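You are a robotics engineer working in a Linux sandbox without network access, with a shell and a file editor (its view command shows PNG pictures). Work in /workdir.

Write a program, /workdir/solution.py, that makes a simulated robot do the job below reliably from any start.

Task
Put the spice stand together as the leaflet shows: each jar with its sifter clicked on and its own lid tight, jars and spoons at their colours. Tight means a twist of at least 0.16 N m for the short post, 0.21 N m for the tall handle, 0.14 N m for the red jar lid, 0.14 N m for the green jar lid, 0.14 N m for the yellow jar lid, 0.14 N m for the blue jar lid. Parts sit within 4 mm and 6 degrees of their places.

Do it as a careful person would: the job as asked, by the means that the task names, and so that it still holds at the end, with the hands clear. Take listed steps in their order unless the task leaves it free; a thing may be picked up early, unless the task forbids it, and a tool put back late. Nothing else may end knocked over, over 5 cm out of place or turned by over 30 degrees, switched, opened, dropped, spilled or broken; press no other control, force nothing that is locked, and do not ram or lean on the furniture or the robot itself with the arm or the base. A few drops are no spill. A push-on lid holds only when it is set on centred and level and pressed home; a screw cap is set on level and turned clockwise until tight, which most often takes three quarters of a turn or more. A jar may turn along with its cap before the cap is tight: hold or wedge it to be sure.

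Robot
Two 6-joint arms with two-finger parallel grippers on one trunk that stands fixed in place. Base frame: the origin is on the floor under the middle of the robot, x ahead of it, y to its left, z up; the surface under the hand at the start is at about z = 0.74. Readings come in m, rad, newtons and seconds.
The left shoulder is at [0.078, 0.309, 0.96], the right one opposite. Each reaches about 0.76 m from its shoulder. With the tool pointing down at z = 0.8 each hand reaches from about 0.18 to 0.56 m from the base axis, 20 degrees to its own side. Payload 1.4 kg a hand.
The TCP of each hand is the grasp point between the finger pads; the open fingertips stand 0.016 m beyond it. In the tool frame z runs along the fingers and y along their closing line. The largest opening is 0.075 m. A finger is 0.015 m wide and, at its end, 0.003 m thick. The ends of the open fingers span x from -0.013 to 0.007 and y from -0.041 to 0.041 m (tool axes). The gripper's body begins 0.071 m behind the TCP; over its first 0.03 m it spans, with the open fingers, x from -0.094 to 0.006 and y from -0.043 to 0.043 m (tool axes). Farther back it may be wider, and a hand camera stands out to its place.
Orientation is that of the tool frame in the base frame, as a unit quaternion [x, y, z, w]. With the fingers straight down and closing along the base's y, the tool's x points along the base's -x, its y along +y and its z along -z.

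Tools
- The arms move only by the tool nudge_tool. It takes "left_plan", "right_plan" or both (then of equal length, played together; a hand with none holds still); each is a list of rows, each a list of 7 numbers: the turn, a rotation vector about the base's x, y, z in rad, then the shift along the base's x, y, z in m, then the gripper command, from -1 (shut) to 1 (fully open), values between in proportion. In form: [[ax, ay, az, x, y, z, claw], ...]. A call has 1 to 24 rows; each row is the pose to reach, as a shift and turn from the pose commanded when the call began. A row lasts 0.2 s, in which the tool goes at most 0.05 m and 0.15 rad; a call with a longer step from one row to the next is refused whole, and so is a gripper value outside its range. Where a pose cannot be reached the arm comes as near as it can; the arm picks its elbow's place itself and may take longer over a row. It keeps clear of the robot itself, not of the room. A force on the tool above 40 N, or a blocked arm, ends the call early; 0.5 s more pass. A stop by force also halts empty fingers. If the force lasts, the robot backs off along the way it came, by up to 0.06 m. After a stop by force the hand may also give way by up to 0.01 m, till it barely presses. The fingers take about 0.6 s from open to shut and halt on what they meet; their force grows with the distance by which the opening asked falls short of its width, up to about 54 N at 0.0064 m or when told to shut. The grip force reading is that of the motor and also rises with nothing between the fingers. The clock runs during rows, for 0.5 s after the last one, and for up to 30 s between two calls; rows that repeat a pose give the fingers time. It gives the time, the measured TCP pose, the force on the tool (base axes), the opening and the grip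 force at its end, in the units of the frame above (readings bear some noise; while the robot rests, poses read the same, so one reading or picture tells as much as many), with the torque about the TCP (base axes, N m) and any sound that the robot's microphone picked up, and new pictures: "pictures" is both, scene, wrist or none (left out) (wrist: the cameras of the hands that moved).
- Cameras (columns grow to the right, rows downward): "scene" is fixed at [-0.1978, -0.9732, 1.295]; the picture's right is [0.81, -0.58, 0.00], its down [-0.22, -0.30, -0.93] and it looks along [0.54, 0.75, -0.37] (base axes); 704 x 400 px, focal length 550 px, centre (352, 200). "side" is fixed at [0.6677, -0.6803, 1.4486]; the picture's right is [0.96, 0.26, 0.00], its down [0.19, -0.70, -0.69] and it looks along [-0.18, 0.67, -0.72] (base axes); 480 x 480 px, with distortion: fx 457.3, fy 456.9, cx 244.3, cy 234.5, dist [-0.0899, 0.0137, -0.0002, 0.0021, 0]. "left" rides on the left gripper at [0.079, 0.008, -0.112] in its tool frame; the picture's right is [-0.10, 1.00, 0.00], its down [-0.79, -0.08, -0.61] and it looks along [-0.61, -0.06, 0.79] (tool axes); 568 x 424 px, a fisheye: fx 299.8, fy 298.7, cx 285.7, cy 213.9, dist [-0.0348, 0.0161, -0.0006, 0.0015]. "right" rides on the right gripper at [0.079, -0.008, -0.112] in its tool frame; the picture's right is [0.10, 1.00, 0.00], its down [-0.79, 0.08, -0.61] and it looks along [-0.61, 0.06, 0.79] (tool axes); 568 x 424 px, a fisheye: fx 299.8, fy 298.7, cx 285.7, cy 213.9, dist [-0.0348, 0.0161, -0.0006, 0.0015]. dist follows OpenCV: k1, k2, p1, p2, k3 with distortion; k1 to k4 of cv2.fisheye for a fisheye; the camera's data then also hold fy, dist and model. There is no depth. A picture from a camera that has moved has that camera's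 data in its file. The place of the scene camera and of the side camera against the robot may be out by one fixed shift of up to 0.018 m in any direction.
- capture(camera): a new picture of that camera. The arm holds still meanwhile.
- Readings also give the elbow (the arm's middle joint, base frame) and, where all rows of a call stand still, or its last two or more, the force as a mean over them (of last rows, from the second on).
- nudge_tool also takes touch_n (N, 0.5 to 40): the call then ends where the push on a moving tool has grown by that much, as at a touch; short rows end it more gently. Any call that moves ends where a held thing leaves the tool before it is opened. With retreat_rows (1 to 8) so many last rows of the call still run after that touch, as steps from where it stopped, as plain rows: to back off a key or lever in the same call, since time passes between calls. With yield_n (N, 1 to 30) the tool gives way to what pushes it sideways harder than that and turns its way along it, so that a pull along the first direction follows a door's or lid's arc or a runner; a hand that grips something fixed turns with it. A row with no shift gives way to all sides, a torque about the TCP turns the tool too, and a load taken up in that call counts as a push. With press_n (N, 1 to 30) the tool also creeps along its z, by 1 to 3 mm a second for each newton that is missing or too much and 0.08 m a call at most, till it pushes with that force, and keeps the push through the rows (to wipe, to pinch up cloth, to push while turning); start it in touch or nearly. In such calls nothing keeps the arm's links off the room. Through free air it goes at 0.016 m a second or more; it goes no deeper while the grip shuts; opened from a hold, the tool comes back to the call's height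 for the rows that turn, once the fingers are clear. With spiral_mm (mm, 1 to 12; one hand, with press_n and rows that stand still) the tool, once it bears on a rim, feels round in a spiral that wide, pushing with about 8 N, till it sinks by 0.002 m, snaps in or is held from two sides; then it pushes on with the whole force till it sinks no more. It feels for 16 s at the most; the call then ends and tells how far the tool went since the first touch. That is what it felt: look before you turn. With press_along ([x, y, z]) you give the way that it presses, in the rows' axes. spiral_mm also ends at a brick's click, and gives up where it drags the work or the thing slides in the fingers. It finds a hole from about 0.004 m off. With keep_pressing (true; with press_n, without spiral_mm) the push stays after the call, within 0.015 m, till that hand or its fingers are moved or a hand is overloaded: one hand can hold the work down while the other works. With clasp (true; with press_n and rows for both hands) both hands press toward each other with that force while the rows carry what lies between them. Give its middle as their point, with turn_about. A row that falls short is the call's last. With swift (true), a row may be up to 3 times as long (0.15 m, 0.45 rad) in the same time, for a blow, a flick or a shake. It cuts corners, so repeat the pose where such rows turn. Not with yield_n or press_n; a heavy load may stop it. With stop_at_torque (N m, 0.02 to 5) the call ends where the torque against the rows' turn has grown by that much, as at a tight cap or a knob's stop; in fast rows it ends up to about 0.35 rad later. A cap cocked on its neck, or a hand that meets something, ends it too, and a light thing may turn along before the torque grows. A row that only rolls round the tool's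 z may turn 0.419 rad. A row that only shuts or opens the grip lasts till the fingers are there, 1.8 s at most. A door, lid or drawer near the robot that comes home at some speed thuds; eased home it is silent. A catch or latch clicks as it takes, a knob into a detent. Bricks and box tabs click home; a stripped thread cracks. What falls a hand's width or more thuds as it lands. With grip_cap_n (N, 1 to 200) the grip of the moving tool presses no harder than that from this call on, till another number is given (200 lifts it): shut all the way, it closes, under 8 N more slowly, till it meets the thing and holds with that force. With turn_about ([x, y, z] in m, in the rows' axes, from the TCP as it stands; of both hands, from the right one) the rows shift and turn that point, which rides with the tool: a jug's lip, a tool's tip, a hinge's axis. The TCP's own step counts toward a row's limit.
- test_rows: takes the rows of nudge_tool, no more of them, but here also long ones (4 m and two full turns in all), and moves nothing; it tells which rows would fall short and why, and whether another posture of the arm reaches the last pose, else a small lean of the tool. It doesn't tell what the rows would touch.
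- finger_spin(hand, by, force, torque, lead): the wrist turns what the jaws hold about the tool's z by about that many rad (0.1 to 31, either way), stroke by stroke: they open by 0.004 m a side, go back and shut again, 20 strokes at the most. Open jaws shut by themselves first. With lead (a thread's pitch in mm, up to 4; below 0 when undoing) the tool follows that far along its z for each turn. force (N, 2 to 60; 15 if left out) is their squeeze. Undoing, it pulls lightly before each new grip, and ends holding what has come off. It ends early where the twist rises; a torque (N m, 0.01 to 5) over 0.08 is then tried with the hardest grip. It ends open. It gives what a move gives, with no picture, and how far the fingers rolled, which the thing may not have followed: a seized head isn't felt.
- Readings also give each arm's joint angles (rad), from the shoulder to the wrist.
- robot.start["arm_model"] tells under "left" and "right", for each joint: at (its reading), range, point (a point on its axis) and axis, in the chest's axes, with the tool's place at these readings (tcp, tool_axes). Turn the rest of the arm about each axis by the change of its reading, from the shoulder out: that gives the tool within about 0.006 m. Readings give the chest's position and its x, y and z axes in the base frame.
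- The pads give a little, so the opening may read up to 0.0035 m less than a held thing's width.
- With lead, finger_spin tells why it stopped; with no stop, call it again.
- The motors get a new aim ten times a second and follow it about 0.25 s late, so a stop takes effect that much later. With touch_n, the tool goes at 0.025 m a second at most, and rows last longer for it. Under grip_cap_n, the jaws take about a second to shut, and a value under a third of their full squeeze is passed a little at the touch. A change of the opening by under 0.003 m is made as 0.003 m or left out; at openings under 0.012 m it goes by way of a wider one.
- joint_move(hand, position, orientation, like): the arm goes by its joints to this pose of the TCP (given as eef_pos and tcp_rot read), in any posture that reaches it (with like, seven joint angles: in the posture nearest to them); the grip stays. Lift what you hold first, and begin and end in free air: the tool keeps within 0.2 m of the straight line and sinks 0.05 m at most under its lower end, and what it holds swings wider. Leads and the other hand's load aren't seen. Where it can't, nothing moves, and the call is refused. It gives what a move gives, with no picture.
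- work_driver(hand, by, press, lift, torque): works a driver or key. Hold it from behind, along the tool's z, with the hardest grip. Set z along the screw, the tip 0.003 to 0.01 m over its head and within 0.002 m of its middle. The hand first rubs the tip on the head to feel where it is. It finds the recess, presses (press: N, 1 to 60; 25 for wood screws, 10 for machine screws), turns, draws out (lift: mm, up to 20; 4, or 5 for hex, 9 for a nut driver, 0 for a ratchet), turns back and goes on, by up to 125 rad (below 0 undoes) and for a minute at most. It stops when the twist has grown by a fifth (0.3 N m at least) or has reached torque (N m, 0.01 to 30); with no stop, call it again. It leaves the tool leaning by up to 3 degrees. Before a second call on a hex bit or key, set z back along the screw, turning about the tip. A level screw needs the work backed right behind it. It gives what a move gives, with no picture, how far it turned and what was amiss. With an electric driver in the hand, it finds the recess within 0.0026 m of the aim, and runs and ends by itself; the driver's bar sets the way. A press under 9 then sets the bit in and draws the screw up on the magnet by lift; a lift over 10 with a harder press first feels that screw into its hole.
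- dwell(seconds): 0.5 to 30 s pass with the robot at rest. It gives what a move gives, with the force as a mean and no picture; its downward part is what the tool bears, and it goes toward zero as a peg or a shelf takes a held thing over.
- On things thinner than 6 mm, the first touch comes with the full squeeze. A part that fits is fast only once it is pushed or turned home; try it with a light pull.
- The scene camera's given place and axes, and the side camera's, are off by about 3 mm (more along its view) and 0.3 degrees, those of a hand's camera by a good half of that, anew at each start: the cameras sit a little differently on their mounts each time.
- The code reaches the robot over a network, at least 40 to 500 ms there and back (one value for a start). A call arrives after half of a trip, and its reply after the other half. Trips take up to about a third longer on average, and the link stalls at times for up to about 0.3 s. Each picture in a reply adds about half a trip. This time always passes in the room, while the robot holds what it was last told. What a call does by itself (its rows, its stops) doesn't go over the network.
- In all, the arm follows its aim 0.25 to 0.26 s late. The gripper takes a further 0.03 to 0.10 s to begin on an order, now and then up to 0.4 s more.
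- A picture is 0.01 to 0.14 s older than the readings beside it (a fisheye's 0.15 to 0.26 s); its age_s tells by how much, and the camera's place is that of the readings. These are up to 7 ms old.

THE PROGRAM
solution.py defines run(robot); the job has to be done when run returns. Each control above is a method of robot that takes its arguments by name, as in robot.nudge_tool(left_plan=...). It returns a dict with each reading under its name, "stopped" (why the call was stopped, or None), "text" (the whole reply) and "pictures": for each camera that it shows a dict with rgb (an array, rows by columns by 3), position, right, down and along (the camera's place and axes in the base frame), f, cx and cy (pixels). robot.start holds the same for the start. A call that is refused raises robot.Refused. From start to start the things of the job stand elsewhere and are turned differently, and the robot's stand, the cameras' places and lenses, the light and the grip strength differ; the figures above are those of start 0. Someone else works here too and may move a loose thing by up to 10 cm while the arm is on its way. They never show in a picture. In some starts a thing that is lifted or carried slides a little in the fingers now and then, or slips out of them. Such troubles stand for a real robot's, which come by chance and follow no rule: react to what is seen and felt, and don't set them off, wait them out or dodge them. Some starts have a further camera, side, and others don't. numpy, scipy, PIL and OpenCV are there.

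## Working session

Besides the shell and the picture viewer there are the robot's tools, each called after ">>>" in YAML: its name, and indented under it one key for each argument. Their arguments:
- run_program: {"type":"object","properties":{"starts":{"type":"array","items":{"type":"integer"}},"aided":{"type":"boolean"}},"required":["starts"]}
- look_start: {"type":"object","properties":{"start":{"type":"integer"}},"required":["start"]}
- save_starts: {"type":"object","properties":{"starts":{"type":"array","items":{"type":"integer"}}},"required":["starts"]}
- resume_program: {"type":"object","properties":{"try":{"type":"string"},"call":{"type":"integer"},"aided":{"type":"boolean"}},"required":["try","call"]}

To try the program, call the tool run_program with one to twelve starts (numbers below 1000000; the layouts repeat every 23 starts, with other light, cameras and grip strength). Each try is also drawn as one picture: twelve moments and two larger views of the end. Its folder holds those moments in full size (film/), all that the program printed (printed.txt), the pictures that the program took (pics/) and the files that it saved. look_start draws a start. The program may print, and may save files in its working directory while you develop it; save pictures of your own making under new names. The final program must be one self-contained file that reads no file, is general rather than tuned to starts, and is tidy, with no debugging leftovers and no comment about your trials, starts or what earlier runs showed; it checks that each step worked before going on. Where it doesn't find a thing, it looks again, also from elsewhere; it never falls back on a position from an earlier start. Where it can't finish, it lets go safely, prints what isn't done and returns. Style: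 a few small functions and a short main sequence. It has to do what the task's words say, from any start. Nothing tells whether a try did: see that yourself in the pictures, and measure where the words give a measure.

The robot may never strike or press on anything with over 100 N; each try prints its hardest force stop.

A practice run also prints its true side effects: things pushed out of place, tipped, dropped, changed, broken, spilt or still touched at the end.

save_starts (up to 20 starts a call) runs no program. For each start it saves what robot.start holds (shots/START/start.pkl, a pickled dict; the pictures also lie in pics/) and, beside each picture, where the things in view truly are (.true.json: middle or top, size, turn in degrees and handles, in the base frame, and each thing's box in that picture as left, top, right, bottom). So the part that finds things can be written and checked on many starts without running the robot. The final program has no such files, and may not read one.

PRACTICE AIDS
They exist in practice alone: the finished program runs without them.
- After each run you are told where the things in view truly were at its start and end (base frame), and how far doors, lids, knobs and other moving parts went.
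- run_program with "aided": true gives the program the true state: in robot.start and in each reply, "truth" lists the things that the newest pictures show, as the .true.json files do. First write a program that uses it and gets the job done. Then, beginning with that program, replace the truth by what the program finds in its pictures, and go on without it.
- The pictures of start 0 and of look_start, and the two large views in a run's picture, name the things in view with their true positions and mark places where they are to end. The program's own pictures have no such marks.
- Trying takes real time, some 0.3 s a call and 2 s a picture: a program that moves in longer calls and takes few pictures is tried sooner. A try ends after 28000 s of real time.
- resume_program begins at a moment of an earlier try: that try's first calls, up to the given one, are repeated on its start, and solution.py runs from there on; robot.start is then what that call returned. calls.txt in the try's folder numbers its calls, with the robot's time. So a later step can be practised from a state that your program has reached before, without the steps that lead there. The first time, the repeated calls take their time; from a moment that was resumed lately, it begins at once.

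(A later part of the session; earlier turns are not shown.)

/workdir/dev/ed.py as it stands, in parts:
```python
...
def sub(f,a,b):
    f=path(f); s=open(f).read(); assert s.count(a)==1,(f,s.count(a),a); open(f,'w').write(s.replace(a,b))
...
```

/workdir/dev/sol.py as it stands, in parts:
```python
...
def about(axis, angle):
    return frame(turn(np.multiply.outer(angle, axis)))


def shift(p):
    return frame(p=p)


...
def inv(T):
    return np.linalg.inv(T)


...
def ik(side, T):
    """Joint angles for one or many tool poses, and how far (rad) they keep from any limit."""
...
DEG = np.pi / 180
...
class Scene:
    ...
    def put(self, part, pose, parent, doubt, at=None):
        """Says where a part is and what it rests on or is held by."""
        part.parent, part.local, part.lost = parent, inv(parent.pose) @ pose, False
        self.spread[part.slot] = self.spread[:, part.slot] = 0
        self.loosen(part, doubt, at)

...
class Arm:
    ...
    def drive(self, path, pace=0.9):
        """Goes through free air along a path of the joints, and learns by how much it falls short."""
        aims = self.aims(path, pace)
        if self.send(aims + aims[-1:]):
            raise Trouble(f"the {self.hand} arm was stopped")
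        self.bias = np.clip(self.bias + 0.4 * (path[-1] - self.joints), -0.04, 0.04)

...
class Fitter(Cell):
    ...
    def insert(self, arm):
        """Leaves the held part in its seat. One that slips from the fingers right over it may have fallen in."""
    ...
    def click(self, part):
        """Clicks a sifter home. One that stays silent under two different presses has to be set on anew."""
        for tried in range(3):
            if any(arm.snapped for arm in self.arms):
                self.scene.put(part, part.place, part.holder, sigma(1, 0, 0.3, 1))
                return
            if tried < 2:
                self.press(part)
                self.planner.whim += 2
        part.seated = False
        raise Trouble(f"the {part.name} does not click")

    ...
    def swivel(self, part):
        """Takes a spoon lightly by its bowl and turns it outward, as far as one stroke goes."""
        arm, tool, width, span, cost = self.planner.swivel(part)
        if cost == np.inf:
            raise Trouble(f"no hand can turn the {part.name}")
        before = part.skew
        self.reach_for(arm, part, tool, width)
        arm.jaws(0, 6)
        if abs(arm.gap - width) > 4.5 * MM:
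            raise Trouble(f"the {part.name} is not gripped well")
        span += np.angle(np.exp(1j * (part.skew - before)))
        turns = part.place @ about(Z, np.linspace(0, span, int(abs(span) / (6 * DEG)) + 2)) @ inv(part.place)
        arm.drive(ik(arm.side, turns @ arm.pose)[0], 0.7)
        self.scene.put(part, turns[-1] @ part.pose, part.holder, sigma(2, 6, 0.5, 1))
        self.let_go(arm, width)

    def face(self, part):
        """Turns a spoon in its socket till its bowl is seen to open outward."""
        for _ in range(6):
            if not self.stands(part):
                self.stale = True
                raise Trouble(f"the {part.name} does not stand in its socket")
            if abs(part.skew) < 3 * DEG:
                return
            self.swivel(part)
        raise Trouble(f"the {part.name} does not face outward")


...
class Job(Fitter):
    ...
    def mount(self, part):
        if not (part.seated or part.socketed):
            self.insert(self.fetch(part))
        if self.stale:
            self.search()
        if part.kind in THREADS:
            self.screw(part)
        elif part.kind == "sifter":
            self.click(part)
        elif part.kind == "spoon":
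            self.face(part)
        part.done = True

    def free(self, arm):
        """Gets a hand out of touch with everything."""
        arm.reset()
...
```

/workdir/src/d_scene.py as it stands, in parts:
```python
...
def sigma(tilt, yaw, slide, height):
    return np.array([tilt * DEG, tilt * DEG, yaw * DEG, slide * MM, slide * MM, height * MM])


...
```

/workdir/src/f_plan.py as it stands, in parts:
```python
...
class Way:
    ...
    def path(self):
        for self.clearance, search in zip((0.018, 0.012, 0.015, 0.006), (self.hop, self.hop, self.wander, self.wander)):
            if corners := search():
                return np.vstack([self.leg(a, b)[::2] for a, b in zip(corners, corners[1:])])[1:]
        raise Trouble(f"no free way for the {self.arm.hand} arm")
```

View /workdir/pics/sheet.jpg

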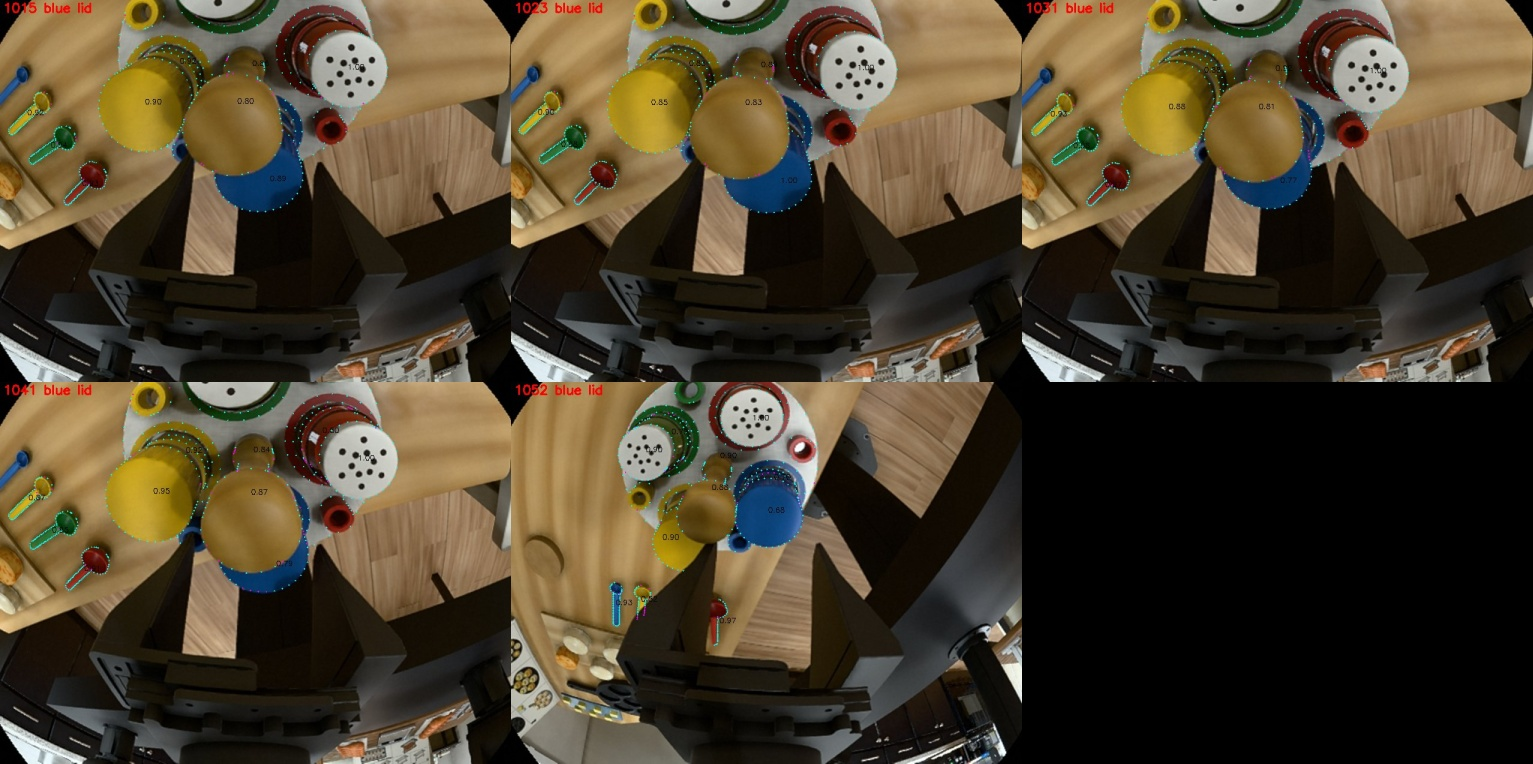

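```bash
cd /workdir && cat dev/ed.py && python3 - <<'E'
import sys; sys.path.insert(0,'dev')
from ed import *
sub('h_','''        turns = part.place @ about(Z, np.linspace(0, span, int(abs(span) / (6 * DEG)) + 2)) @ inv(part.place)
        arm.drive(ik(arm.side, turns @ arm.pose)[0], 0.7)
        self.scene.put(part, turns[-1] @ part.pose, part.holder, sigma(2, 6, 0.5, 1))
''','''        now = inv(part.place) @ part.pose
        yaws = np.arctan2(now[1, 0], now[0, 0]) + np.linspace(0, span, int(abs(span) / (6 * DEG)) + 2)
        upright = part.place @ shift(now[2, 3] * Z) @ about(Z, yaws)
        arm.drive(ik(arm.side, upright @ inv(part.pose) @ arm.pose)[0], 0.7)
        self.scene.put(part, upright[-1], part.holder, sigma(2, 6, 0.5, 1))
''')
sub('h_','"""Takes a spoon lightly by its bowl and turns it outward, as far as one stroke goes."""','"""Takes a spoon lightly by its bowl, sets it upright and turns it outward, as far as one stroke goes."""')
sub('h_','abs(part.skew) < 3 * DEG','abs(part.skew) < 2.5 * DEG')
sub('h_','''                self.scene.put(part, part.place, part.holder, sigma(1, 0, 0.3, 1))
                return
            if tried < 2:''','''                return
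            if tried < 2:''')
sub('h_','''            self.face(part)
        part.done = True
''','''            self.face(part)
        if part.holder.kind == "jar":
            self.scene.put(part, part.place, part.holder, sigma(1, 0, 0.3, 1))
        part.done = True
''')
E
python3 build.py && awk 'length>120' src/*.py; cat src/f_plan.py
```

```text
import glob
def path(f): return f if '/' in f else glob.glob('/workdir/src/'+f+'*')[0]
def sub(f,a,b):
    f=path(f); s=open(f).read(); assert s.count(a)==1,(f,s.count(a),a); open(f,'w').write(s.replace(a,b))
def cut(f,a,b,new):
    """replace from the start of a up to (not including) b"""
    f=path(f); s=open(f).read(); assert s.count(a)==1,(f,s.count(a),a); i=s.index(a); j=s.index(b,i+1) if b else len(s); open(f,'w').write(s[:i]+new+s[j:])


# ---------------------------------------------------------------- planning

SHELF_FRONT, SHELF_TOP = 0.16, 0.86      # the robot's own stand
SKY = TABLE + JAR_TOP + 0.015            # over this height nothing that lies loose can be met
AROUND = (0, 15, 28, 36, 44, 53, 65, 77, 90, 105, 120, 131, 138, 145)
GRIPS = {   # places along the axis as (height, radius, cost), the tool's tilts, depths of the pads, grip force
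    "base": ([(23, 3.9, 0)], (0, 15, 30, 42), (12,), 50),
    "post": ([(6, 13.5, 1.5), (13, 13.5, 0.3), (21, 13.5, 0), (30, 13.5, 0), (53, 3.9, 1.5)], AROUND, (15, 9, 3), 40),
    "handle": ([(7, 11, 1.5), (36, 7.4, 0.2), (46, 7.4, 0), (56, 7.3, 0), (84, 15, 1)], AROUND, (13, 8, 3), 40),
    "plate": ([(16, 9.7, 0)], (0, 12, 24, 36, 46), (11,), 45),
    "jar": ([(45, 23, 1), (64, 23, 0), (86, 18, 0.6)], (0, 12, 24, 35, 45, 55, 66, 78), (11, 6), 30),
    "sifter": ([(5, 18.5, 0)], (0, 10, 20, 30, 40, 48), (15.5, 13.5, 12), 25),
    "lid": ([(12, 22.9, 0)], (0, 10, 20, 30, 40, 48), (14, 11, 8), 35),
    "spoon": ([(58, 5.25, 0)], (48, 55, 62, 69, 76, 90), (15, 13, 11), 30),
    "press": ([(8.7, 0, 0)], (0, 10, 20, 30, 40), (16, 17, 18, 19), 40)}
SPINS = about(Z, circle(24))
PLAY = 5 * MM        # the least room beside each open finger
Grips = namedtuple("Grips", "tools widths costs points blind")
Move = namedtuple("Move", "arm part grip tool goal")
Stroke = namedtuple("Stroke", "arm tool width span cost")
Fit = namedtuple("Fit", "mouth rest slack push spacing")    # mouth, rest: heights where a part enters and is let go
FITS = {kind: Fit(*np.multiply(sizes, [MM, MM, MM, 1, MM])) for kind, *sizes in (
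    ("post", 12, 5, 4, 2, 0.55), ("plate", 20, 0, 5, 0.5, 0.8), ("handle", 12, 5, 4, 2, 0.6),
    ("jar", 48, 0, 6, 1.5, 1.1), ("sifter", 6, 1.5, 2, 1.5, 0.55), ("lid", 18.7, 5.5, 7, 1.5, 0.7),
    ("spoon", 62, 15, 10, 0.3, 0.85))}
PRESSES = {"post": 3, "handle": 3, "sifter": 30, "lid": 25}     # newtons downward while a part is worked


def blindness(part, tool, width):
    """The cost of seeing little of a tall part, above all of its lower half, when it is held so."""
    eye = apply(tool, EYE)
    points = part.shape.outline(eye)[:, :3]
    points = points[~hidden(points, eye, part.shape.rods) & ~screened(points, eye, tool, width)]
    lower = (points[:, 2] < part.height / 2).sum()
    return 0 if part.height < 0.05 else 3 * max(1 - lower / 20, 0) ** 2 if len(points) > 17 else np.inf


@cache
def grips(kind, colour, use=None):
    """The ways to hold a part: tool poses in its frame, by grip and by spin about the gripped axis."""
    part, (places, tilts, depths, _) = Part(kind, colour), GRIPS[use or kind]
    part.parent = namedtuple("Origin", "pose")(np.eye(4))
    tilts = {*(-t for t in tilts), *(t for t in tilts if kind != "spoon" or t > 65)}    # or the fingers meet its bowl
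    rows = []
    for centre in SOCKETS.values() if kind == "plate" else [np.zeros(3)]:
        for height, radius, cost in places:
            for tilt in sorted(tilts):
                for depth in depths:
                    point, width = centre + height * MM * Z, 2 * radius * MM
                    tools = shift(point) @ SPINS @ tool_pose(np.zeros(3), 0, tilt * DEG) @ shift(-depth * MM * Z)
                    balls = hand_balls(0, width)
                    gap = (part.distance(apply(tools, balls[:, :3])) - balls[:, 3]).min(1)
                    costs = np.where(gap > -0.4 * MM, cost + 0.004 * depth ** 2, np.inf)
                    if np.isfinite(costs).any():
                        rows.append((tools, width, costs, point, [blindness(part, tools[0], width)]))
    return Grips(*map(np.array, zip(*rows)))


@cache
def pinches(colour):
    """Tool poses, in a spoon's frame, that take its bowl from above by its depth or its width, and their openings."""
    length, r = np.multiply(SPOONS[colour], MM)
    spin, tilt, depth = (a.ravel() for a in np.meshgrid(circle(4), np.arange(-3, 4) * 14 * DEG, [12.5, 15.5]))
    flat = np.abs(np.sin(spin)) > 0.5
    points = np.outer(np.where(flat, 4.5 * MM - r / 2, 3 * MM), X) + (length - r) * Z
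    return tool_pose(points, spin, tilt) @ shift(np.outer(-depth * MM, Z)), np.where(flat, r, 2 * r)


def patch(parts):
    """The borders of the piece of table on which these parts lie."""
    points = np.vstack([apply(part.pose, part.shape.skin) for part in parts])[:, :2].astype(np.float32)
    return ConvexHull(cv2.approxPolyDP(cv2.convexHull(points), 0.004, True)[:, 0]).equations


def remoteness(points):
    """How far points lie from the nearer shoulder, seen from above."""
    return np.min([norm((points - shoulder(side))[..., :2]) for side in (1, -1)], 0)


def outside(borders, points):
    return points[..., :2] @ borders[:, :2].T + borders[:, 2]


def own_gap(side, centres, radii):
    """How far balls keep from the robot's shelf, the arm's mount and the other arm where it is parked."""
    shelf = np.maximum(centres[..., 0] - SHELF_FRONT, centres[..., 2] - SHELF_TOP)
    mount = np.maximum(norm((centres - shoulder(side))[..., :2]) - 0.06, centres[..., 2] - 1.0)
    other = norm(centres - [0.22, -0.34 * side, 1.08]) - 0.135
    return (np.min([shelf, mount, other], 0) - radii).min(-1) - 0.005


def aim_gap(arm, q, opening, press=0):
    """The same for the pose that has to be commanded to get these joint angles and this push downward.
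    The robot also stops where a joint stays too far behind its aim."""
    ahead = -press * GIVE * jacobian(arm.side, q, fk(arm.side, q)[..., :3, 3])[..., 2, :] if press else 0 * q
    q = q - arm.error[:6] + ahead
    return np.min([own_gap(arm.side, *arm_balls(arm.side, q, opening)) - 0.004 - 0.0002 * press,
                   margin(q) + 0.02, 0.34 - np.abs(ahead).max(-1)], 0)


class Planner:
    """Finds holds, free spots and ways that keep the arms clear of everything. Only the patch of table
    within the hull is known to be free."""

    def __init__(self, scene):
        self.scene, self.hull, self.taboo = scene, np.array([[0, 0, -1.0]]), []
        self.random, self.whim, self.ghosts = np.random.default_rng(0), 0, []

    def fixed_gap(self, arm, centres, radii):
        """How far balls keep from the table, from what may stand around the patch, and from the robot."""
        height, beyond = centres[..., 2] - self.scene.table.pose[2, 3], outside(self.hull, centres) - 0.025
        slope = (height[..., None] - 1.7 * beyond) / 2
        around = np.where(self.hull[:, 0] > 0.35, slope, np.maximum(slope, height[..., None] - 0.045)).min(-1)
        room = np.minimum(np.where(beyond.max(-1) > 0, around, 1), height) - radii
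        return np.minimum(room.min(-1), own_gap(arm.side, centres, radii))

    @staticmethod
    def part_gaps(parts, centres, radii):
        """How far balls keep from each of the parts, up to 25 mm."""
        gaps = np.full((*centres.shape[:-2], len(parts)), 0.025)
        low, high = centres.min(-2) - 0.07, centres.max(-2) + 0.07
        for k, part in enumerate(parts):
            close = ((low < part.middle + part.reach) & (high > part.middle - part.reach)).all(-1)
            points = centres[close]
            near = norm(points - part.middle) < part.reach + radii + 0.025
            gap = np.full(near.shape, np.inf)
            gap[near] = part.distance(points[near])
            gaps[close, k] = np.minimum((gap - radii).min(-1), 0.025)
        return gaps

    @staticmethod
    def balls(arm, q, opening):
        """Centres and radii of the arm and its load."""
        centres, radii = arm_balls(arm.side, q, opening)
        if not arm.load:
            return centres, radii
        skin = apply(fk(arm.side, q) @ arm.load.local, arm.load.shape.skin)
        return np.concatenate([centres, skin], -2), np.r_[radii, np.zeros(skin.shape[-2])]

    def gap(self, arm, q, opening):
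        """How far the arm and its load keep from everything."""
        centres, radii = self.balls(arm, q, opening)
        gaps = self.part_gaps([part for part in self.scene.known if part is not arm.load], centres, radii)
        return np.min([self.fixed_gap(arm, centres, radii), aim_gap(arm, q, opening), gaps.min(-1, initial=1)], 0)

    def depth(self, arm, q):
        """How far the arm or its load reaches down under the SKY."""
        centres, radii = self.balls(arm, q, OPEN)
        return np.maximum(SKY - (centres[..., 2] - radii).min(-1), 0)

    def shortfall(self, arm, tools, widths):
        """How far back from these tool poses the hand has to stay for its open fingers to clear the table."""
        tips = hand_balls(arm.side, widths + 2 * PLAY)[..., np.r_[0:3, len(FINGER):len(FINGER) + 3], :]
        low = (apply(tools, tips[..., :3])[..., 2] - tips[..., 3]).min(-1) - self.scene.table.pose[2, 3]
        return np.maximum(1 * MM - low, 0) / np.maximum(-tools[..., 2, 2], 0.2)

    def rate(self, arm, part, tools, widths, rise, clearing=5, press=0, leeway=0):
        """The cost of having the hand on a part at these tool poses; each loose part in the way adds to it."""
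        ways = np.stack([tools, tools @ shift(-0.025 * Z), tools @ shift(-0.06 * Z), shift(rise * Z) @ tools], 1)
        q, spare = ik(arm.side, ways)
        others = [other for other in self.scene.known if other is not part] + self.ghosts
        costs = np.full(len(tools), np.inf)
        ok = np.flatnonzero(spare.min(1) > 0.07 - 13 * leeway)
        ok = ok[self.fixed_gap(arm, *arm_balls(arm.side, q[ok, 0], widths[ok])) > -0.3 * MM - leeway]
        for way, force in ((0, 0), (2, 0), (0, press))[:3 if press else 2]:
            ok = ok[aim_gap(arm, q[ok, way], widths[ok] + 2 * PLAY * (not force), force) > -leeway]
        centres, radii = arm_balls(arm.side, q[ok], widths[ok, None] + 2 * PLAY)
        body = slice(2 * len(FINGER), None)
        fixed = self.fixed_gap(arm, centres[..., body, :], radii[body]).min(1)
        gaps = self.part_gaps(others, centres, radii).min(1)
        blocked = (gaps < 0.5 * MM - leeway) & np.array([other.loose for other in others], bool)
        least = np.minimum(fixed, np.where(blocked, 1, gaps).min(1, initial=1))
        costs[ok] = (np.where(least > 0.5 * MM - leeway, 0, np.inf) + np.maximum(1 - least / 0.008, 0) ** 2
                     + np.where(blocked, clearing, 0).sum(1) + 6 * np.maximum(0.3 - spare[ok].min(1), 0)
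                     + 0.8 * (1 + tools[ok, 2, 2]) + 3 * tools[ok, 2, 1] ** 2
                     + (self.shortfall(arm, tools[ok], widths[ok]) / (3 * MM)) ** 2)
        return costs

    def holds(self, part, pose, rise=0.03, clearing=5, use=None, press=0):
        """The cost of each arm, grip and spin on a part at this pose."""
        ways = grips(part.kind, part.colour, use)
        own = ways.costs
        if part.spins(pose) and part.parent is not part.holder:
            own = np.broadcast_to(own.min(1, keepdims=True), own.shape)
        costs = np.full((2, *own.shape), np.inf)
        grip, spin = np.nonzero(np.isfinite(own))
        for k, arm in enumerate(self.scene.arms):
            tools = pose @ ways.tools[grip, spin]
            costs[k, grip, spin] = self.rate(arm, part, tools, ways.widths[grip], rise, clearing, press)
        others = [other for other in self.scene.known if other is not part]
        skin = apply(pose, part.shape.skin)
        crowding = 1 - self.part_gaps(others, skin[None], np.zeros(len(skin))).min(initial=0.025) / 0.025
        return costs + own / 2 + crowding + self.whim * self.random.random((2, len(own), 1))

    def stroke(self, part, use=None, spans=range(2, 16)):
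        """The hold that best works a seated part, and the clockwise angle by which it can turn it at a time."""
        ways = grips(part.kind, part.colour, use)
        costs = self.holds(part, part.pose, 0.005, np.inf, use, PRESSES[part.kind]) + 8 * (1 + ways.tools[..., 2, 2])
        costs[:, ways.widths < ways.widths.max()] = np.inf
        worst = np.maximum.accumulate([np.roll(costs, step, 2) for step in range(16)])
        total = np.array([worst[span] + 20 / max(span, 1) for span in spans])
        span, k, grip, spin = np.unravel_index(total.argmin(), total.shape)
        arm = self.scene.arms[k]
        return Stroke(arm, ways.tools[grip, spin], ways.widths[grip], spans[span] * 15 * DEG, total.min())

    def swivel(self, part):
        """The hold that best turns a spoon outward in its socket, and the angle by which it can turn it."""
        tools, widths = pinches(part.colour)
        angles = np.linspace(0, part.skew, int(abs(part.skew) / (12 * DEG)) + 2)
        upright = shift(part.place[:3, 3]) @ about(Z, np.angle(complex(*part.pose[:2, 0])))
        poses = ((upright @ about(Z, angles))[:, None] @ tools).reshape(-1, 4, 4)
        costs = np.array([self.rate(arm, part, poses, np.tile(widths, len(angles)), 0.005, np.inf, 0, MM)
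                          for arm in self.scene.arms]).reshape(2, len(angles), -1)
        left = np.abs(angles - part.skew)[:, None]
        total = np.maximum.accumulate(costs, 1) + 3 * (left > 0) + 2 * left + 4 * (1 + tools[:, 2, 2])
        total[:, 0] = np.inf
        total += self.whim * self.random.random((2, 1, len(tools)))
        k, step, grip = np.unravel_index(total.argmin(), total.shape)
        return Stroke(self.scene.arms[k], tools[grip], widths[grip], angles[step], total.min())

    def facings(self):
        """The turns of the plate on its post that best let the hands work at all lids and sockets,
        even if it ends up turned a little more or less."""
        model = Planner(Scene(self.scene.arms))
        scene, model.hull, yaws, costs = model.scene, self.hull, circle(24)[:6], []
        scene.put(scene.base, self.scene.post.pose @ inv(scene.post.seat), self.scene.table, np.zeros(6))
        for yaw in yaws:
            scene.plate.seat = shift(POST_TOP * Z) @ about(Z, yaw)
            for part in sum(scene.steps[:-1], []):
                scene.put(part, part.place, part.holder, np.zeros(6))
            works = [model.stroke(lid).cost for lid in scene.lids]
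            works += [2 * model.holds(spoon, spoon.place @ shift(FITS["spoon"].rest * Z), 0.06, np.inf).min()
                      for spoon in scene.spoons]
            costs.append(np.minimum(works, 50).sum())
        return yaws[np.argsort(costs + 0.25 * (np.roll(costs, 1) + np.roll(costs, -1))), None] + circle(4)

    def hemmed(self, part, pose):
        """Whether no hand could take a part from here once the stand is built."""
        stand = Part("stand")
        stand.parent, self.ghosts = self.scene.base, [stand]
        cost = self.holds(part, pose).min()
< truncated lines 251-257 >
...other in self.scene.known:
            if other is not part:
                cv2.fillConvexPoly(free, cv2.convexHull(cells(apply(other.pose, other.shape.skin))), 0)
        for centre, radius in [*avoid, *self.taboo]:
            cv2.circle(free, cells(centre).tolist(), int(radius / CELL), 0, -1)
        return CELL * cv2.distanceTransform(free, cv2.DIST_L2, 5)

    def spots(self, part, avoid, count=5, turns=6):
        """Poses in which a part could wait on the table: the roomiest few for each way to stand or lie."""
        room, poses = np.minimum(self.room(part, avoid) - part.radius, 0.06), []
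        awkward = 0.4 * np.maximum(np.abs(remoteness(GRID) - 0.4) - 0.06, 0)
        rests = [part.rest(False)] * (part.kind != "spoon")
        if part.long or part.lying:
            rests += [about(Z, yaw) @ part.rest(True) for yaw in circle(turns) + 0.2 + self.whim]
        for rest in rests:
            axis = apply(rest, np.outer(np.linspace(0, part.height, 5), Z))[:, :2]
            least = np.min([np.roll(room, steps, (0, 1)) for steps in np.rint(-axis / CELL).astype(int)], 0)
            merit = np.where(least > 0.01, least - awkward, -1)
            for _ in range(count):
                if merit.max() > -1:
                    point = GRID.reshape(-1, 3)[merit.argmax()]
                    merit[around(point, 0.06)] = -1
                    poses.append(self.scene.table.spot(point) @ rest)
        return poses

    def route(self, part, goals, rise, avoid):
        """The cheapest chain of picks and set-downs that brings a part to one of the goals."""
        def node(pose, rise=0.03):
            costs = self.holds(part, pose, rise)
            puts = costs + ways.blind if pose[2, 2] > 0.7 else costs
            return pose, costs, puts.min(2, keepdims=True) if part.spins(pose) else puts

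        def cost(chain):
            return sum(3 + (a[1] + b[2]).min() for a, b in zip(chain, chain[1:]))

        def cheapest(chains):
            return min(chains, key=cost)

        ways, moves = grips(part.kind, part.colour), []
        rolls = np.arange(3 if part.round and part.lying else 1) * 5 * DEG
        first = min(map(node, part.pose @ about(Z, rolls)), key=lambda start: start[1].min())
        ends = [node(goal, rise) for goal in goals]
        chain = cheapest([[first, end] for end in ends])
        for excess, count, turns in ((6.5, 5, 6), (20, 12, 12)):
            if cost(chain) > excess + first[1].min() + min(end[2].min() for end in ends):
                stops = [stop for stop in map(node, self.spots(part, avoid, count, turns)) if stop[1].min() < np.inf]
                tails = [cheapest([[stop, end] for end in ends]) for stop in stops]
                tails += [cheapest([[stop, *tail] for tail in tails]) for stop in stops]
                chain = cheapest([chain] + [[first, *tail] for tail in tails])
        if not np.isfinite(cost(chain)):
            return []
        for a, b in zip(chain, chain[1:]):
            arm, grip, spin = np.unravel_index((a[1] + b[2]).argmin(), a[1].shape)
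            last = b[1][arm, grip].argmin() if part.spins(b[0]) else spin
            tools = np.stack([a[0] @ ways.tools[grip, spin], b[0] @ ways.tools[grip, last]])
            moves.append((Move(self.scene.arms[arm], part, grip, inv(part.pose) @ tools[0], b[0]), tools))
        return moves

    def clearing(self, blocker, avoid, depth):
        """The next move that takes a part out of the way."""
        spots = self.spots(blocker, avoid, 4 if blocker.lying else 6) if depth < 2 else []
        spots = [spot for spot in spots if not self.hemmed(blocker, spot)] or spots
        return self.next_move(blocker, spots, 0.03, avoid, depth + 1) if spots else None

    def unblock(self, moves, rise, avoid, depth):
        """The first of these moves, or, where a part is in their way, the move that clears it."""
        base, blockers = self.scene.base, []
        avoid = [*avoid, (base.middle, base.radius + 0.022)]
        for move, tools in moves:
            arm, part = move.arm, move.part
            others = [other for other in self.scene.known if other is not part and other.loose]
            width = 0 if move.grip is None else grips(part.kind, part.colour).widths[move.grip] + 2 * PLAY
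            ways = [tools, shift(rise * Z) @ tools, tools @ shift(-0.025 * Z), tools @ shift(-0.06 * Z)]
            q = ik(arm.side, np.vstack(ways))[0]
            gaps = self.part_gaps(others, *arm_balls(arm.side, q, width)).min(0)
            blockers += [other for other, gap in zip(others, gaps) if gap < 0.5 * MM]
            centres, radii = arm_balls(arm.side, q, OPEN)
            avoid += [(c, r) for row in centres for c, r in zip(row, radii) if c[2] - r < SKY]
            avoid.append((apply(move.goal, part.height / 2 * Z), part.reach))
        return self.clearing(blockers[0], avoid, depth) if blockers else moves[0][0]

    def next_move(self, part, goals, rise, avoid=(), depth=0):
        """The first move on a part's way to one of the goals: its own, or that of a part in the way."""
        base = self.scene.base
        if moves := self.route(part, goals, rise, [*avoid, (base.middle, base.radius + 0.022)]):
            return self.unblock(moves, rise, avoid, depth)
        return self.pull(part) if remoteness(part.middle) > 0.55 and part.kind not in ("jar", "plate") else None

    def berth(self):
        """The next move that brings the base within easy reach: its own, or that of a part in its way."""
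        base, others = self.scene.base, [part for part in self.scene.known if part is not self.scene.base]
        points = GRID[::3, ::3].reshape(-1, 3)
        inside = outside(self.hull, points).max(-1) < -0.06
        points = points[inside & (remoteness(points) < 0.44) & (points[:, 0] > 0.375)]
        steps = (points - base.middle) * [1, 1, 0]
        lanes = base.middle + np.linspace(0, 1, 6)[:, None] * steps[:, None]
        skins = [apply(part.pose, part.shape.skin) for part in others]
        gaps = np.array([norm((lanes[:, :, None] - skin)[..., :2]).min(-1) for skin in skins])
        blocked = gaps.min(-1) < np.minimum(gaps[..., 0] - 0.004, base.radius + 0.022)
        costs = 25 * norm(steps) + [{"plate": 99, "jar": 1.5}.get(part.kind, 1) for part in others] @ blocked
        best = (costs + self.whim * self.random.random(len(costs))).argmin()
        avoid = [(point, base.radius + 0.025) for point in lanes[best]]
        if blocked[:, best].any():
            moves = (self.clearing(others[k], avoid, 0) for k in np.flatnonzero(blocked[:, best]))
            return next(filter(None, moves), None)
        goal, ways = shift(steps[best]) @ base.pose, grips("base", None)
        costs = self.holds(base, base.pose, 0.005) + self.holds(base, goal, 0.005)
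        k, grip, spin = np.unravel_index(costs.argmin(), costs.shape)
        move = Move(self.scene.arms[k], base, grip, ways.tools[grip, spin], goal)
        return self.unblock([(move, np.stack([base.pose, goal]) @ move.tool)], 0.005, avoid, 0)

    def pull(self, part):
        """A move that draws a far part nearer, with the shut fingertips bearing on its top."""
        yaw, pitch, roll = (a.ravel() * DEG for a in np.meshgrid(
            [-15, 0, 15], [35, 45, 55, 62, 67, 72], [-105, -90, -60, 0, 60, 90, 105]))
        height, radius, _ = np.array(min(GRIPS[part.kind][0], key=lambda place: place[2])) * MM
        top = apply(part.pose, height * Z) + radius * Z if part.lying else apply(part.pose, part.height * Z)
        best, least = None, np.inf
        for arm in self.scene.arms:
            back = unit((shoulder(arm.side) - part.middle) * [1, 1, 0])
            spot = top + 0.003 * Z
            tools = tool_pose(spot, np.arctan2(-back[1], -back[0]) + yaw, pitch, roll) @ shift(-14.5 * MM * Z)
            ways = np.stack([tools, shift(0.015 * Z) @ tools, shift(0.05 * back) @ tools], 1)
            q, spare = ik(arm.side, ways)
            centres, radii = arm_balls(arm.side, q, 0)
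            others = [other for other in self.scene.known if other is not part]
            blocked = self.part_gaps(others, centres, radii).min(1) < 0.003
            costs = (blocked @ [5 if other.loose else 99 for other in others] + 10 * np.maximum(0.2 - spare.min(1), 0)
                     + pitch + np.abs(yaw) + self.whim * self.random.random(len(yaw)))
            costs[(spare.min(1) < 0.02) | (self.fixed_gap(arm, centres, radii).min(1) < 0.002)] = np.inf
            if costs.min() < min(least, 99):
                k, least = costs.argmin(), costs.min()
                best = Move(arm, part, None, inv(part.pose) @ tools[k], shift(0.05 * back) @ part.pose), ways[k]
        return best and self.unblock([best], 0.015, [], 0)

    def vantages(self, part, count, arms=None):
        """Arms and tool poses that show a part closely, each from another side."""
        yaw, pitch, roll, back = (a.ravel() for a in np.meshgrid(
            [-0.6, 0, 0.6], [0, 0.35, 0.7, 1.0], [-1.6, -0.8, 0, 0.8, 1.6], [0.09, 0.12, 0.15, 0.19, 0.23]))
        options = []
        for arm in arms or [arm for arm in self.scene.arms if not arm.load]:
            heading = np.arctan2(*(part.middle - shoulder(arm.side))[1::-1])
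            tools = tool_pose(part.middle, heading + yaw, pitch, roll) @ shift(np.outer(-back, Z))
            q, spare = ik(arm.side, tools)
            q = q[spare > 0.12]
            for tool in fk(arm.side, q[(self.gap(arm, q, OPEN) > 0.02) & (self.depth(arm, q) == 0)]):
                eye = apply(tool, EYE)
                covered = hidden(apply(part.pose, part.shape.skin), eye, self.scene.rods(but=part)).mean()
                options.append([norm(eye - part.middle) / 0.08 + 6 * covered, unit(eye - part.middle), arm, tool])
        chosen = []
        while options and len(chosen) < count:
            _, sight, *place = min(options, key=lambda option: option[0])
            chosen.append(place)
            for option in options:
                option[0] += 4 * max(option[1] @ sight, 0) ** 2
        return chosen

    def descent(self, arm, tool):
        """Heights over a pose from which to look on the way down: first from the SKY, then from the pose."""
        rises = np.arange(0.02, self.depth(arm, ik(arm.side, tool)[0]) + 0.015, 0.01)
        q, spare = ik(arm.side, shift(np.outer(rises, Z)) @ tool)
        clear = self.gap(arm, q, arm.gap if arm.load else arm.opening) > 0.008
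        return [*rises[(spare > 0.07) & clear][-1:], 0]


class Way:
    """A way for an arm to the joint angles in end that leads over or round everything, and keeps a jar upright."""

    def __init__(self, planner, arm, end):
        self.planner, self.arm, self.ends = planner, arm, np.array([arm.joints, end])
        self.opening = arm.gap if arm.load else arm.opening
        self.jar = arm.load and arm.load.kind == "jar" and not arm.load.lying
        self.tools, self.rooms = fk(arm.side, self.ends), planner.gap(arm, self.ends, self.opening)
        self.limits = LIMITS.T + [[0.06, 0.06, 0.36, 0.06, 0.06, 0.06], [-0.06] * 6]
        self.clearance = 0.018

    def solve(self, tools):
        return np.clip(ik(self.arm.side, tools)[0], *self.limits)

    def tilts(self, tools):
        """The turns that would set the held jar upright."""
        axes = (tools @ self.arm.load.local)[..., :3, 2]
        return unit(np.cross(axes, Z)) * np.arccos(np.minimum(axes[..., 2:], 1))

    def level(self, q):
        """The nearest joint angles that tilt the jar no more than it is tilted at the ends."""
        if not self.jar:
            return q
        tools = fk(self.arm.side, q)
        tilts = self.tilts(tools)
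        excess = unit(tilts) * np.maximum(norm(tilts) - norm(self.tilts(self.tools)).max(), 0)[..., None]
        return self.solve(frame(turn(excess) @ tools[..., :3, :3], tools[..., :3, 3]))

    def leg(self, a, b):
        rows = int(stride(*fk(self.arm.side, np.array([a, b]))) / (0.55 if self.arm.load else 0.72) + 1)
        return np.vstack([a, self.level(np.linspace(a, b, 2 * rows + 1)[1:-1]), b])

    def free(self, *corners):
        """Whether the arm keeps its distance along these corners; near an end it keeps what it has there."""
        path = np.vstack([self.leg(a, b) for a, b in zip(corners, corners[1:])])
        tools = fk(self.arm.side, path)
        if self.jar and (norm(self.tilts(tools)).max() > norm(self.tilts(self.tools)).max() + 15 * DEG
                         or stride(tools[:-1], tools[1:]).max() > 1):
            return False
        gone = np.array([stride(end, tools) for end in self.tools])
        needed = np.minimum(self.clearance, (self.rooms[:, None] + self.clearance / 3 * gone).min(0) - 0.002)
        return (self.planner.gap(self.arm, path, self.opening) >= needed).all()

    def hop(self):
        """The lowest free way that goes up, across and down, if need be by the arm's own side."""
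        A, B = self.tools
        across = stride(shift((B - A)[2, 3] * Z) @ A, B) > 1
        ups, downs = np.array([0, 0.03, 0.06, 0.1, 0.15]) + across * self.planner.depth(self.arm, self.ends)[:, None]
        aside = tool_pose([0.33, 0.2 * self.arm.side, 1.04], -0.35 * self.arm.side, 0.3)
        for via in ([], [aside]):
            for up, down in sorted(((a, b) for a in ups for b in downs), key=sum):
                tools = [shift(up * Z) @ A] * int(up > 0) + via + [shift(down * Z) @ B] * int(down > 0)
                if self.free(*(corners := [self.ends[0], *map(self.solve, tools), self.ends[1]])):
                    return corners
        return None

    def wander(self):
        """Grows a tree of free legs from each end, till the two can be joined."""
        random, trees = self.planner.random, [[[q]] for q in self.ends]
        bounds = np.clip([self.ends.min(0) - 0.6, self.ends.max(0) + 0.6], *self.limits)
        for k in range(800):
            aim, own = random.uniform(*bounds), k % 2
            branch = min(trees[own], key=lambda b: norm(b[-1] - aim))
            branch = [*branch, self.level(branch[-1] + random.uniform(0.08, 0.6) * unit(aim - branch[-1]))]
            if self.free(*branch[-2:]):
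                trees[own].append(branch)
                mate = min(trees[1 - own], key=lambda b: norm(b[-1] - branch[-1]))
                if self.free(branch[-1], mate[-1]):
                    return self.shorten(mate + branch[::-1] if own else branch + mate[::-1])
        return None

    def shorten(self, corners):
        k = next((k for k in range(len(corners) - 1, 1, -1) if self.free(corners[0], corners[k])), 1)
        return corners[:1] + self.shorten(corners[k:]) if len(corners) > 1 else corners

    def path(self):
        for self.clearance, search in zip((0.018, 0.012, 0.015, 0.006), (self.hop, self.hop, self.wander, self.wander)):
            if corners := search():
                return np.vstack([self.leg(a, b)[::2] for a, b in zip(corners, corners[1:])])[1:]
        raise Trouble(f"no free way for the {self.arm.hand} arm")
```

```bash
cd /workdir && cat dev/dry_all.sh && time dev/dry_all.sh 3 && tail -12 /tmp/dry.txt | cut -c1-200
```

```text
#!/bin/bash
# dry runs of the given layouts on two processes
cd /workdir; export OMP_NUM_THREADS=1 OPENBLAS_NUM_THREADS=1
echo ${@:-$(seq 0 22)} | tr ' ' '\n' | xargs -P2 -n1 python3 dev/t_way.py 2>&1 | sort -n > /tmp/dry.txt
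3 r:base h23 t-0 p0>up[ 0.41 -0.05] | (r195/0) | (r135/15) | ~4/0.1s ~3/0.0s | (r90/10) ~4/0.2s (r60/0) (r90/30) | {l15 of 15 w18 t14} l:yellow spoon h58 t90 p2>ly {r15 of 15 w24 t14} {r60 of 60 w14 t
real	0m36.165s
user	0m35.774s
sys	0m0.256s
```

>>> resume_program:
  try: "049_start132"
  call: 1441
  aided: true

```text
start 132: the program ran to its end; ended at 3892 s after 268 calls; force stops 0; side effects: none; picture: runs/052_start132/film.png
truly, at the start (base frame, m): spice stand base middle [0.386, -0.095, 0.754], turned -4.0 degrees; holder plate middle [0.605, 0.106, 0.763], turned -84.0 degrees; paprika spice jar middle [0.341, -0.229, 0.785], turned -17.0 degrees; red measuring spoon middle [0.323, 0.153, 0.746], turned -168.0 degrees; sage spice jar middle [0.439, -0.23, 0.785], turned -68.0 degrees; green measuring spoon middle [0.388, 0.157, 0.746], turned 178.0 degrees; mustard spice jar middle [0.519, -0.214, 0.785], turned -99.0 degrees; yellow measuring spoon middle [0.438, 0.158, 0.745], turned 178.0 degrees; allspice spice jar middle [0.644, -0.266, 0.785], turned -134.0 degrees; blue measuring spoon middle [0.48, 0.165, 0.745], turned 177.0 degrees; short post middle [0.598, -0.053, 0.753], turned -95.0 degrees; tall handle middle [0.634, -0.151, 0.753], turned 19.0 degrees; white sifter middle [0.319, 0.036, 0.744], turned 90.0 degrees; red jar lid middle [0.522, -0.282, 0.75], turned 90.0 degrees; white sifter middle [0.401, 0.062, 0.744], turned 89.0 degrees; green jar lid middle [0.567, -0.348, 0.75], turned 168.0 degrees
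truly, at the end (base frame, m): spice stand base middle [0.379, -0.093, 0.754], turned -33.0 degrees; holder plate middle [0.38, -0.093, 0.807], turned -146.0 degrees; paprika spice jar middle [0.37, -0.142, 0.801], turned -17.0 degrees; red measuring spoon middle [0.328, -0.127, 0.812], turned -55.0 degrees; sage spice jar middle [0.428, -0.101, 0.801], turned -135.0 degrees; green measuring spoon middle [0.416, -0.147, 0.809], turned 34.0 degrees; mustard spice jar middle [0.389, -0.043, 0.801], turned 162.0 degrees; yellow measuring spoon middle [0.434, -0.055, 0.806], turned 127.0 degrees; allspice spice jar middle [0.33, -0.084, 0.801], turned -180.0 degrees; blue measuring spoon middle [0.343, -0.037, 0.804], turned -146.0 degrees; tall handle middle [0.379, -0.093, 0.853], turned 5.0 degrees; red jar lid middle [0.37, -0.142, 0.842], turned 71.0 degrees; green jar lid middle [0.428, -0.101, 0.842], turned -79.0 degrees; yellow jar lid middle [0.389, -0.043, 0.842], turned 84.0 degrees; blue jar lid middle [0.33, -0.084, 0.842], turned 83.0 degrees; plain dough round middle [0.352, 0.36, 0.762], turned 90.0 degrees
[1709 3892s] END real 1171 cpu 29 pics 147 moves 993 MB 147
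```

```bash
cd /workdir && grep -E "STANDS|SWIVEL|TROUBLE|grip|DONE" runs/052_start132/log.txt | cut -c1-170
```

```text
[1451 3161s]   grip 9.9 F 31
[1482 3234s] STANDS blue spoon [0.  0.  0.2] tilt 0.3 skew 26.7 true 31 tilt 0 
[1482 3234s] SWIVEL blue spoon right width 10 span 27 tilt 14 cost 0.1
[1490 3255s]   grip 8.5 F 23
[1503 3294s] STANDS blue spoon [-0.2 -1.7 -0.1] tilt 0.2 skew 14.5 true 0 tilt 1 
[1503 3294s] SWIVEL blue spoon right width 19 span 15 tilt 0 cost 0.0
[1513 3319s]   grip 17.5 F 6
[1527 3360s] STANDS blue spoon [ 0.8 -2.4  0.3] tilt 1.2 skew -15.8 true -18 tilt 1 
[1527 3360s] SWIVEL blue spoon right width 19 span -16 tilt 0 cost 0.0
[1543 3396s]   grip 16.6 F 6
[1555 3433s] STANDS blue spoon [-0.  -0.7 -0.1] tilt 0.4 skew -7.8 true -8 tilt 0 
[1555 3433s] SWIVEL blue spoon right width 19 span -8 tilt 0 cost 0.0
[1561 3445s]   grip 18.4 F 4
[1573 3481s] STANDS blue spoon [1.  0.  0.2] tilt 0.4 skew 1.3 true -1 tilt 0 
[1573 3481s] DONE blue spoon
[1580 3506s] STANDS green spoon [2.2 0.8 0.8] tilt 2.9 skew 65.5 true 65 tilt 3 
[1580 3506s] SWIVEL green spoon right width 14 span 66 tilt 14 cost 0.3
[1587 3521s]   grip 13.8 F 7
[1598 3552s] STANDS green spoon [1.5 0.4 0.4] tilt 1.9 skew 0.9 true 0 tilt 1 
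[1598 3552s] DONE green spoon
[1607 3586s] STANDS yellow spoon [-1.4  0.5  0.5] tilt 1.9 skew -55.3 true -59 tilt 2 
[1607 3586s] SWIVEL yellow spoon right width 24 span -55 tilt 14 cost 0.7
[1616 3610s]   grip 21.9 F 6
[1629 3655s] STANDS yellow spoon [ 0.3 -1.   0.7] tilt 0.6 skew -2.6 true -4 tilt 1 
[1629 3655s] SWIVEL yellow spoon right width 24 span -3 tilt 14 cost 0.2
[1639 3679s]   grip 22.1 F 7
[1652 3720s] STANDS yellow spoon [-0.7 -0.3  0.8] tilt 1.2 skew 2.6 true -1 tilt 3 
[1652 3720s] SWIVEL yellow spoon right width 24 span 3 tilt 14 cost 0.2
[1662 3744s]   grip 21.4 F 7
[1675 3786s] STANDS yellow spoon [-0.2 -0.5  0.7] tilt 0.7 skew 1.7 true -3 tilt 2 
[1675 3786s] DONE yellow spoon
[1686 3823s] STANDS red spoon [ 0.9 -2.3  0.7] tilt 3.1 skew -79.4 true -80 tilt 3 
[1686 3823s] SWIVEL red spoon right width 18 span -79 tilt 14 cost 0.7
[1694 3843s]   grip 17.7 F 6
[1706 3881s] STANDS red spoon [-1.8  0.   0.7] tilt 1.5 skew -1.2 true -1 tilt 1 
[1706 3881s] DONE red spoon
```

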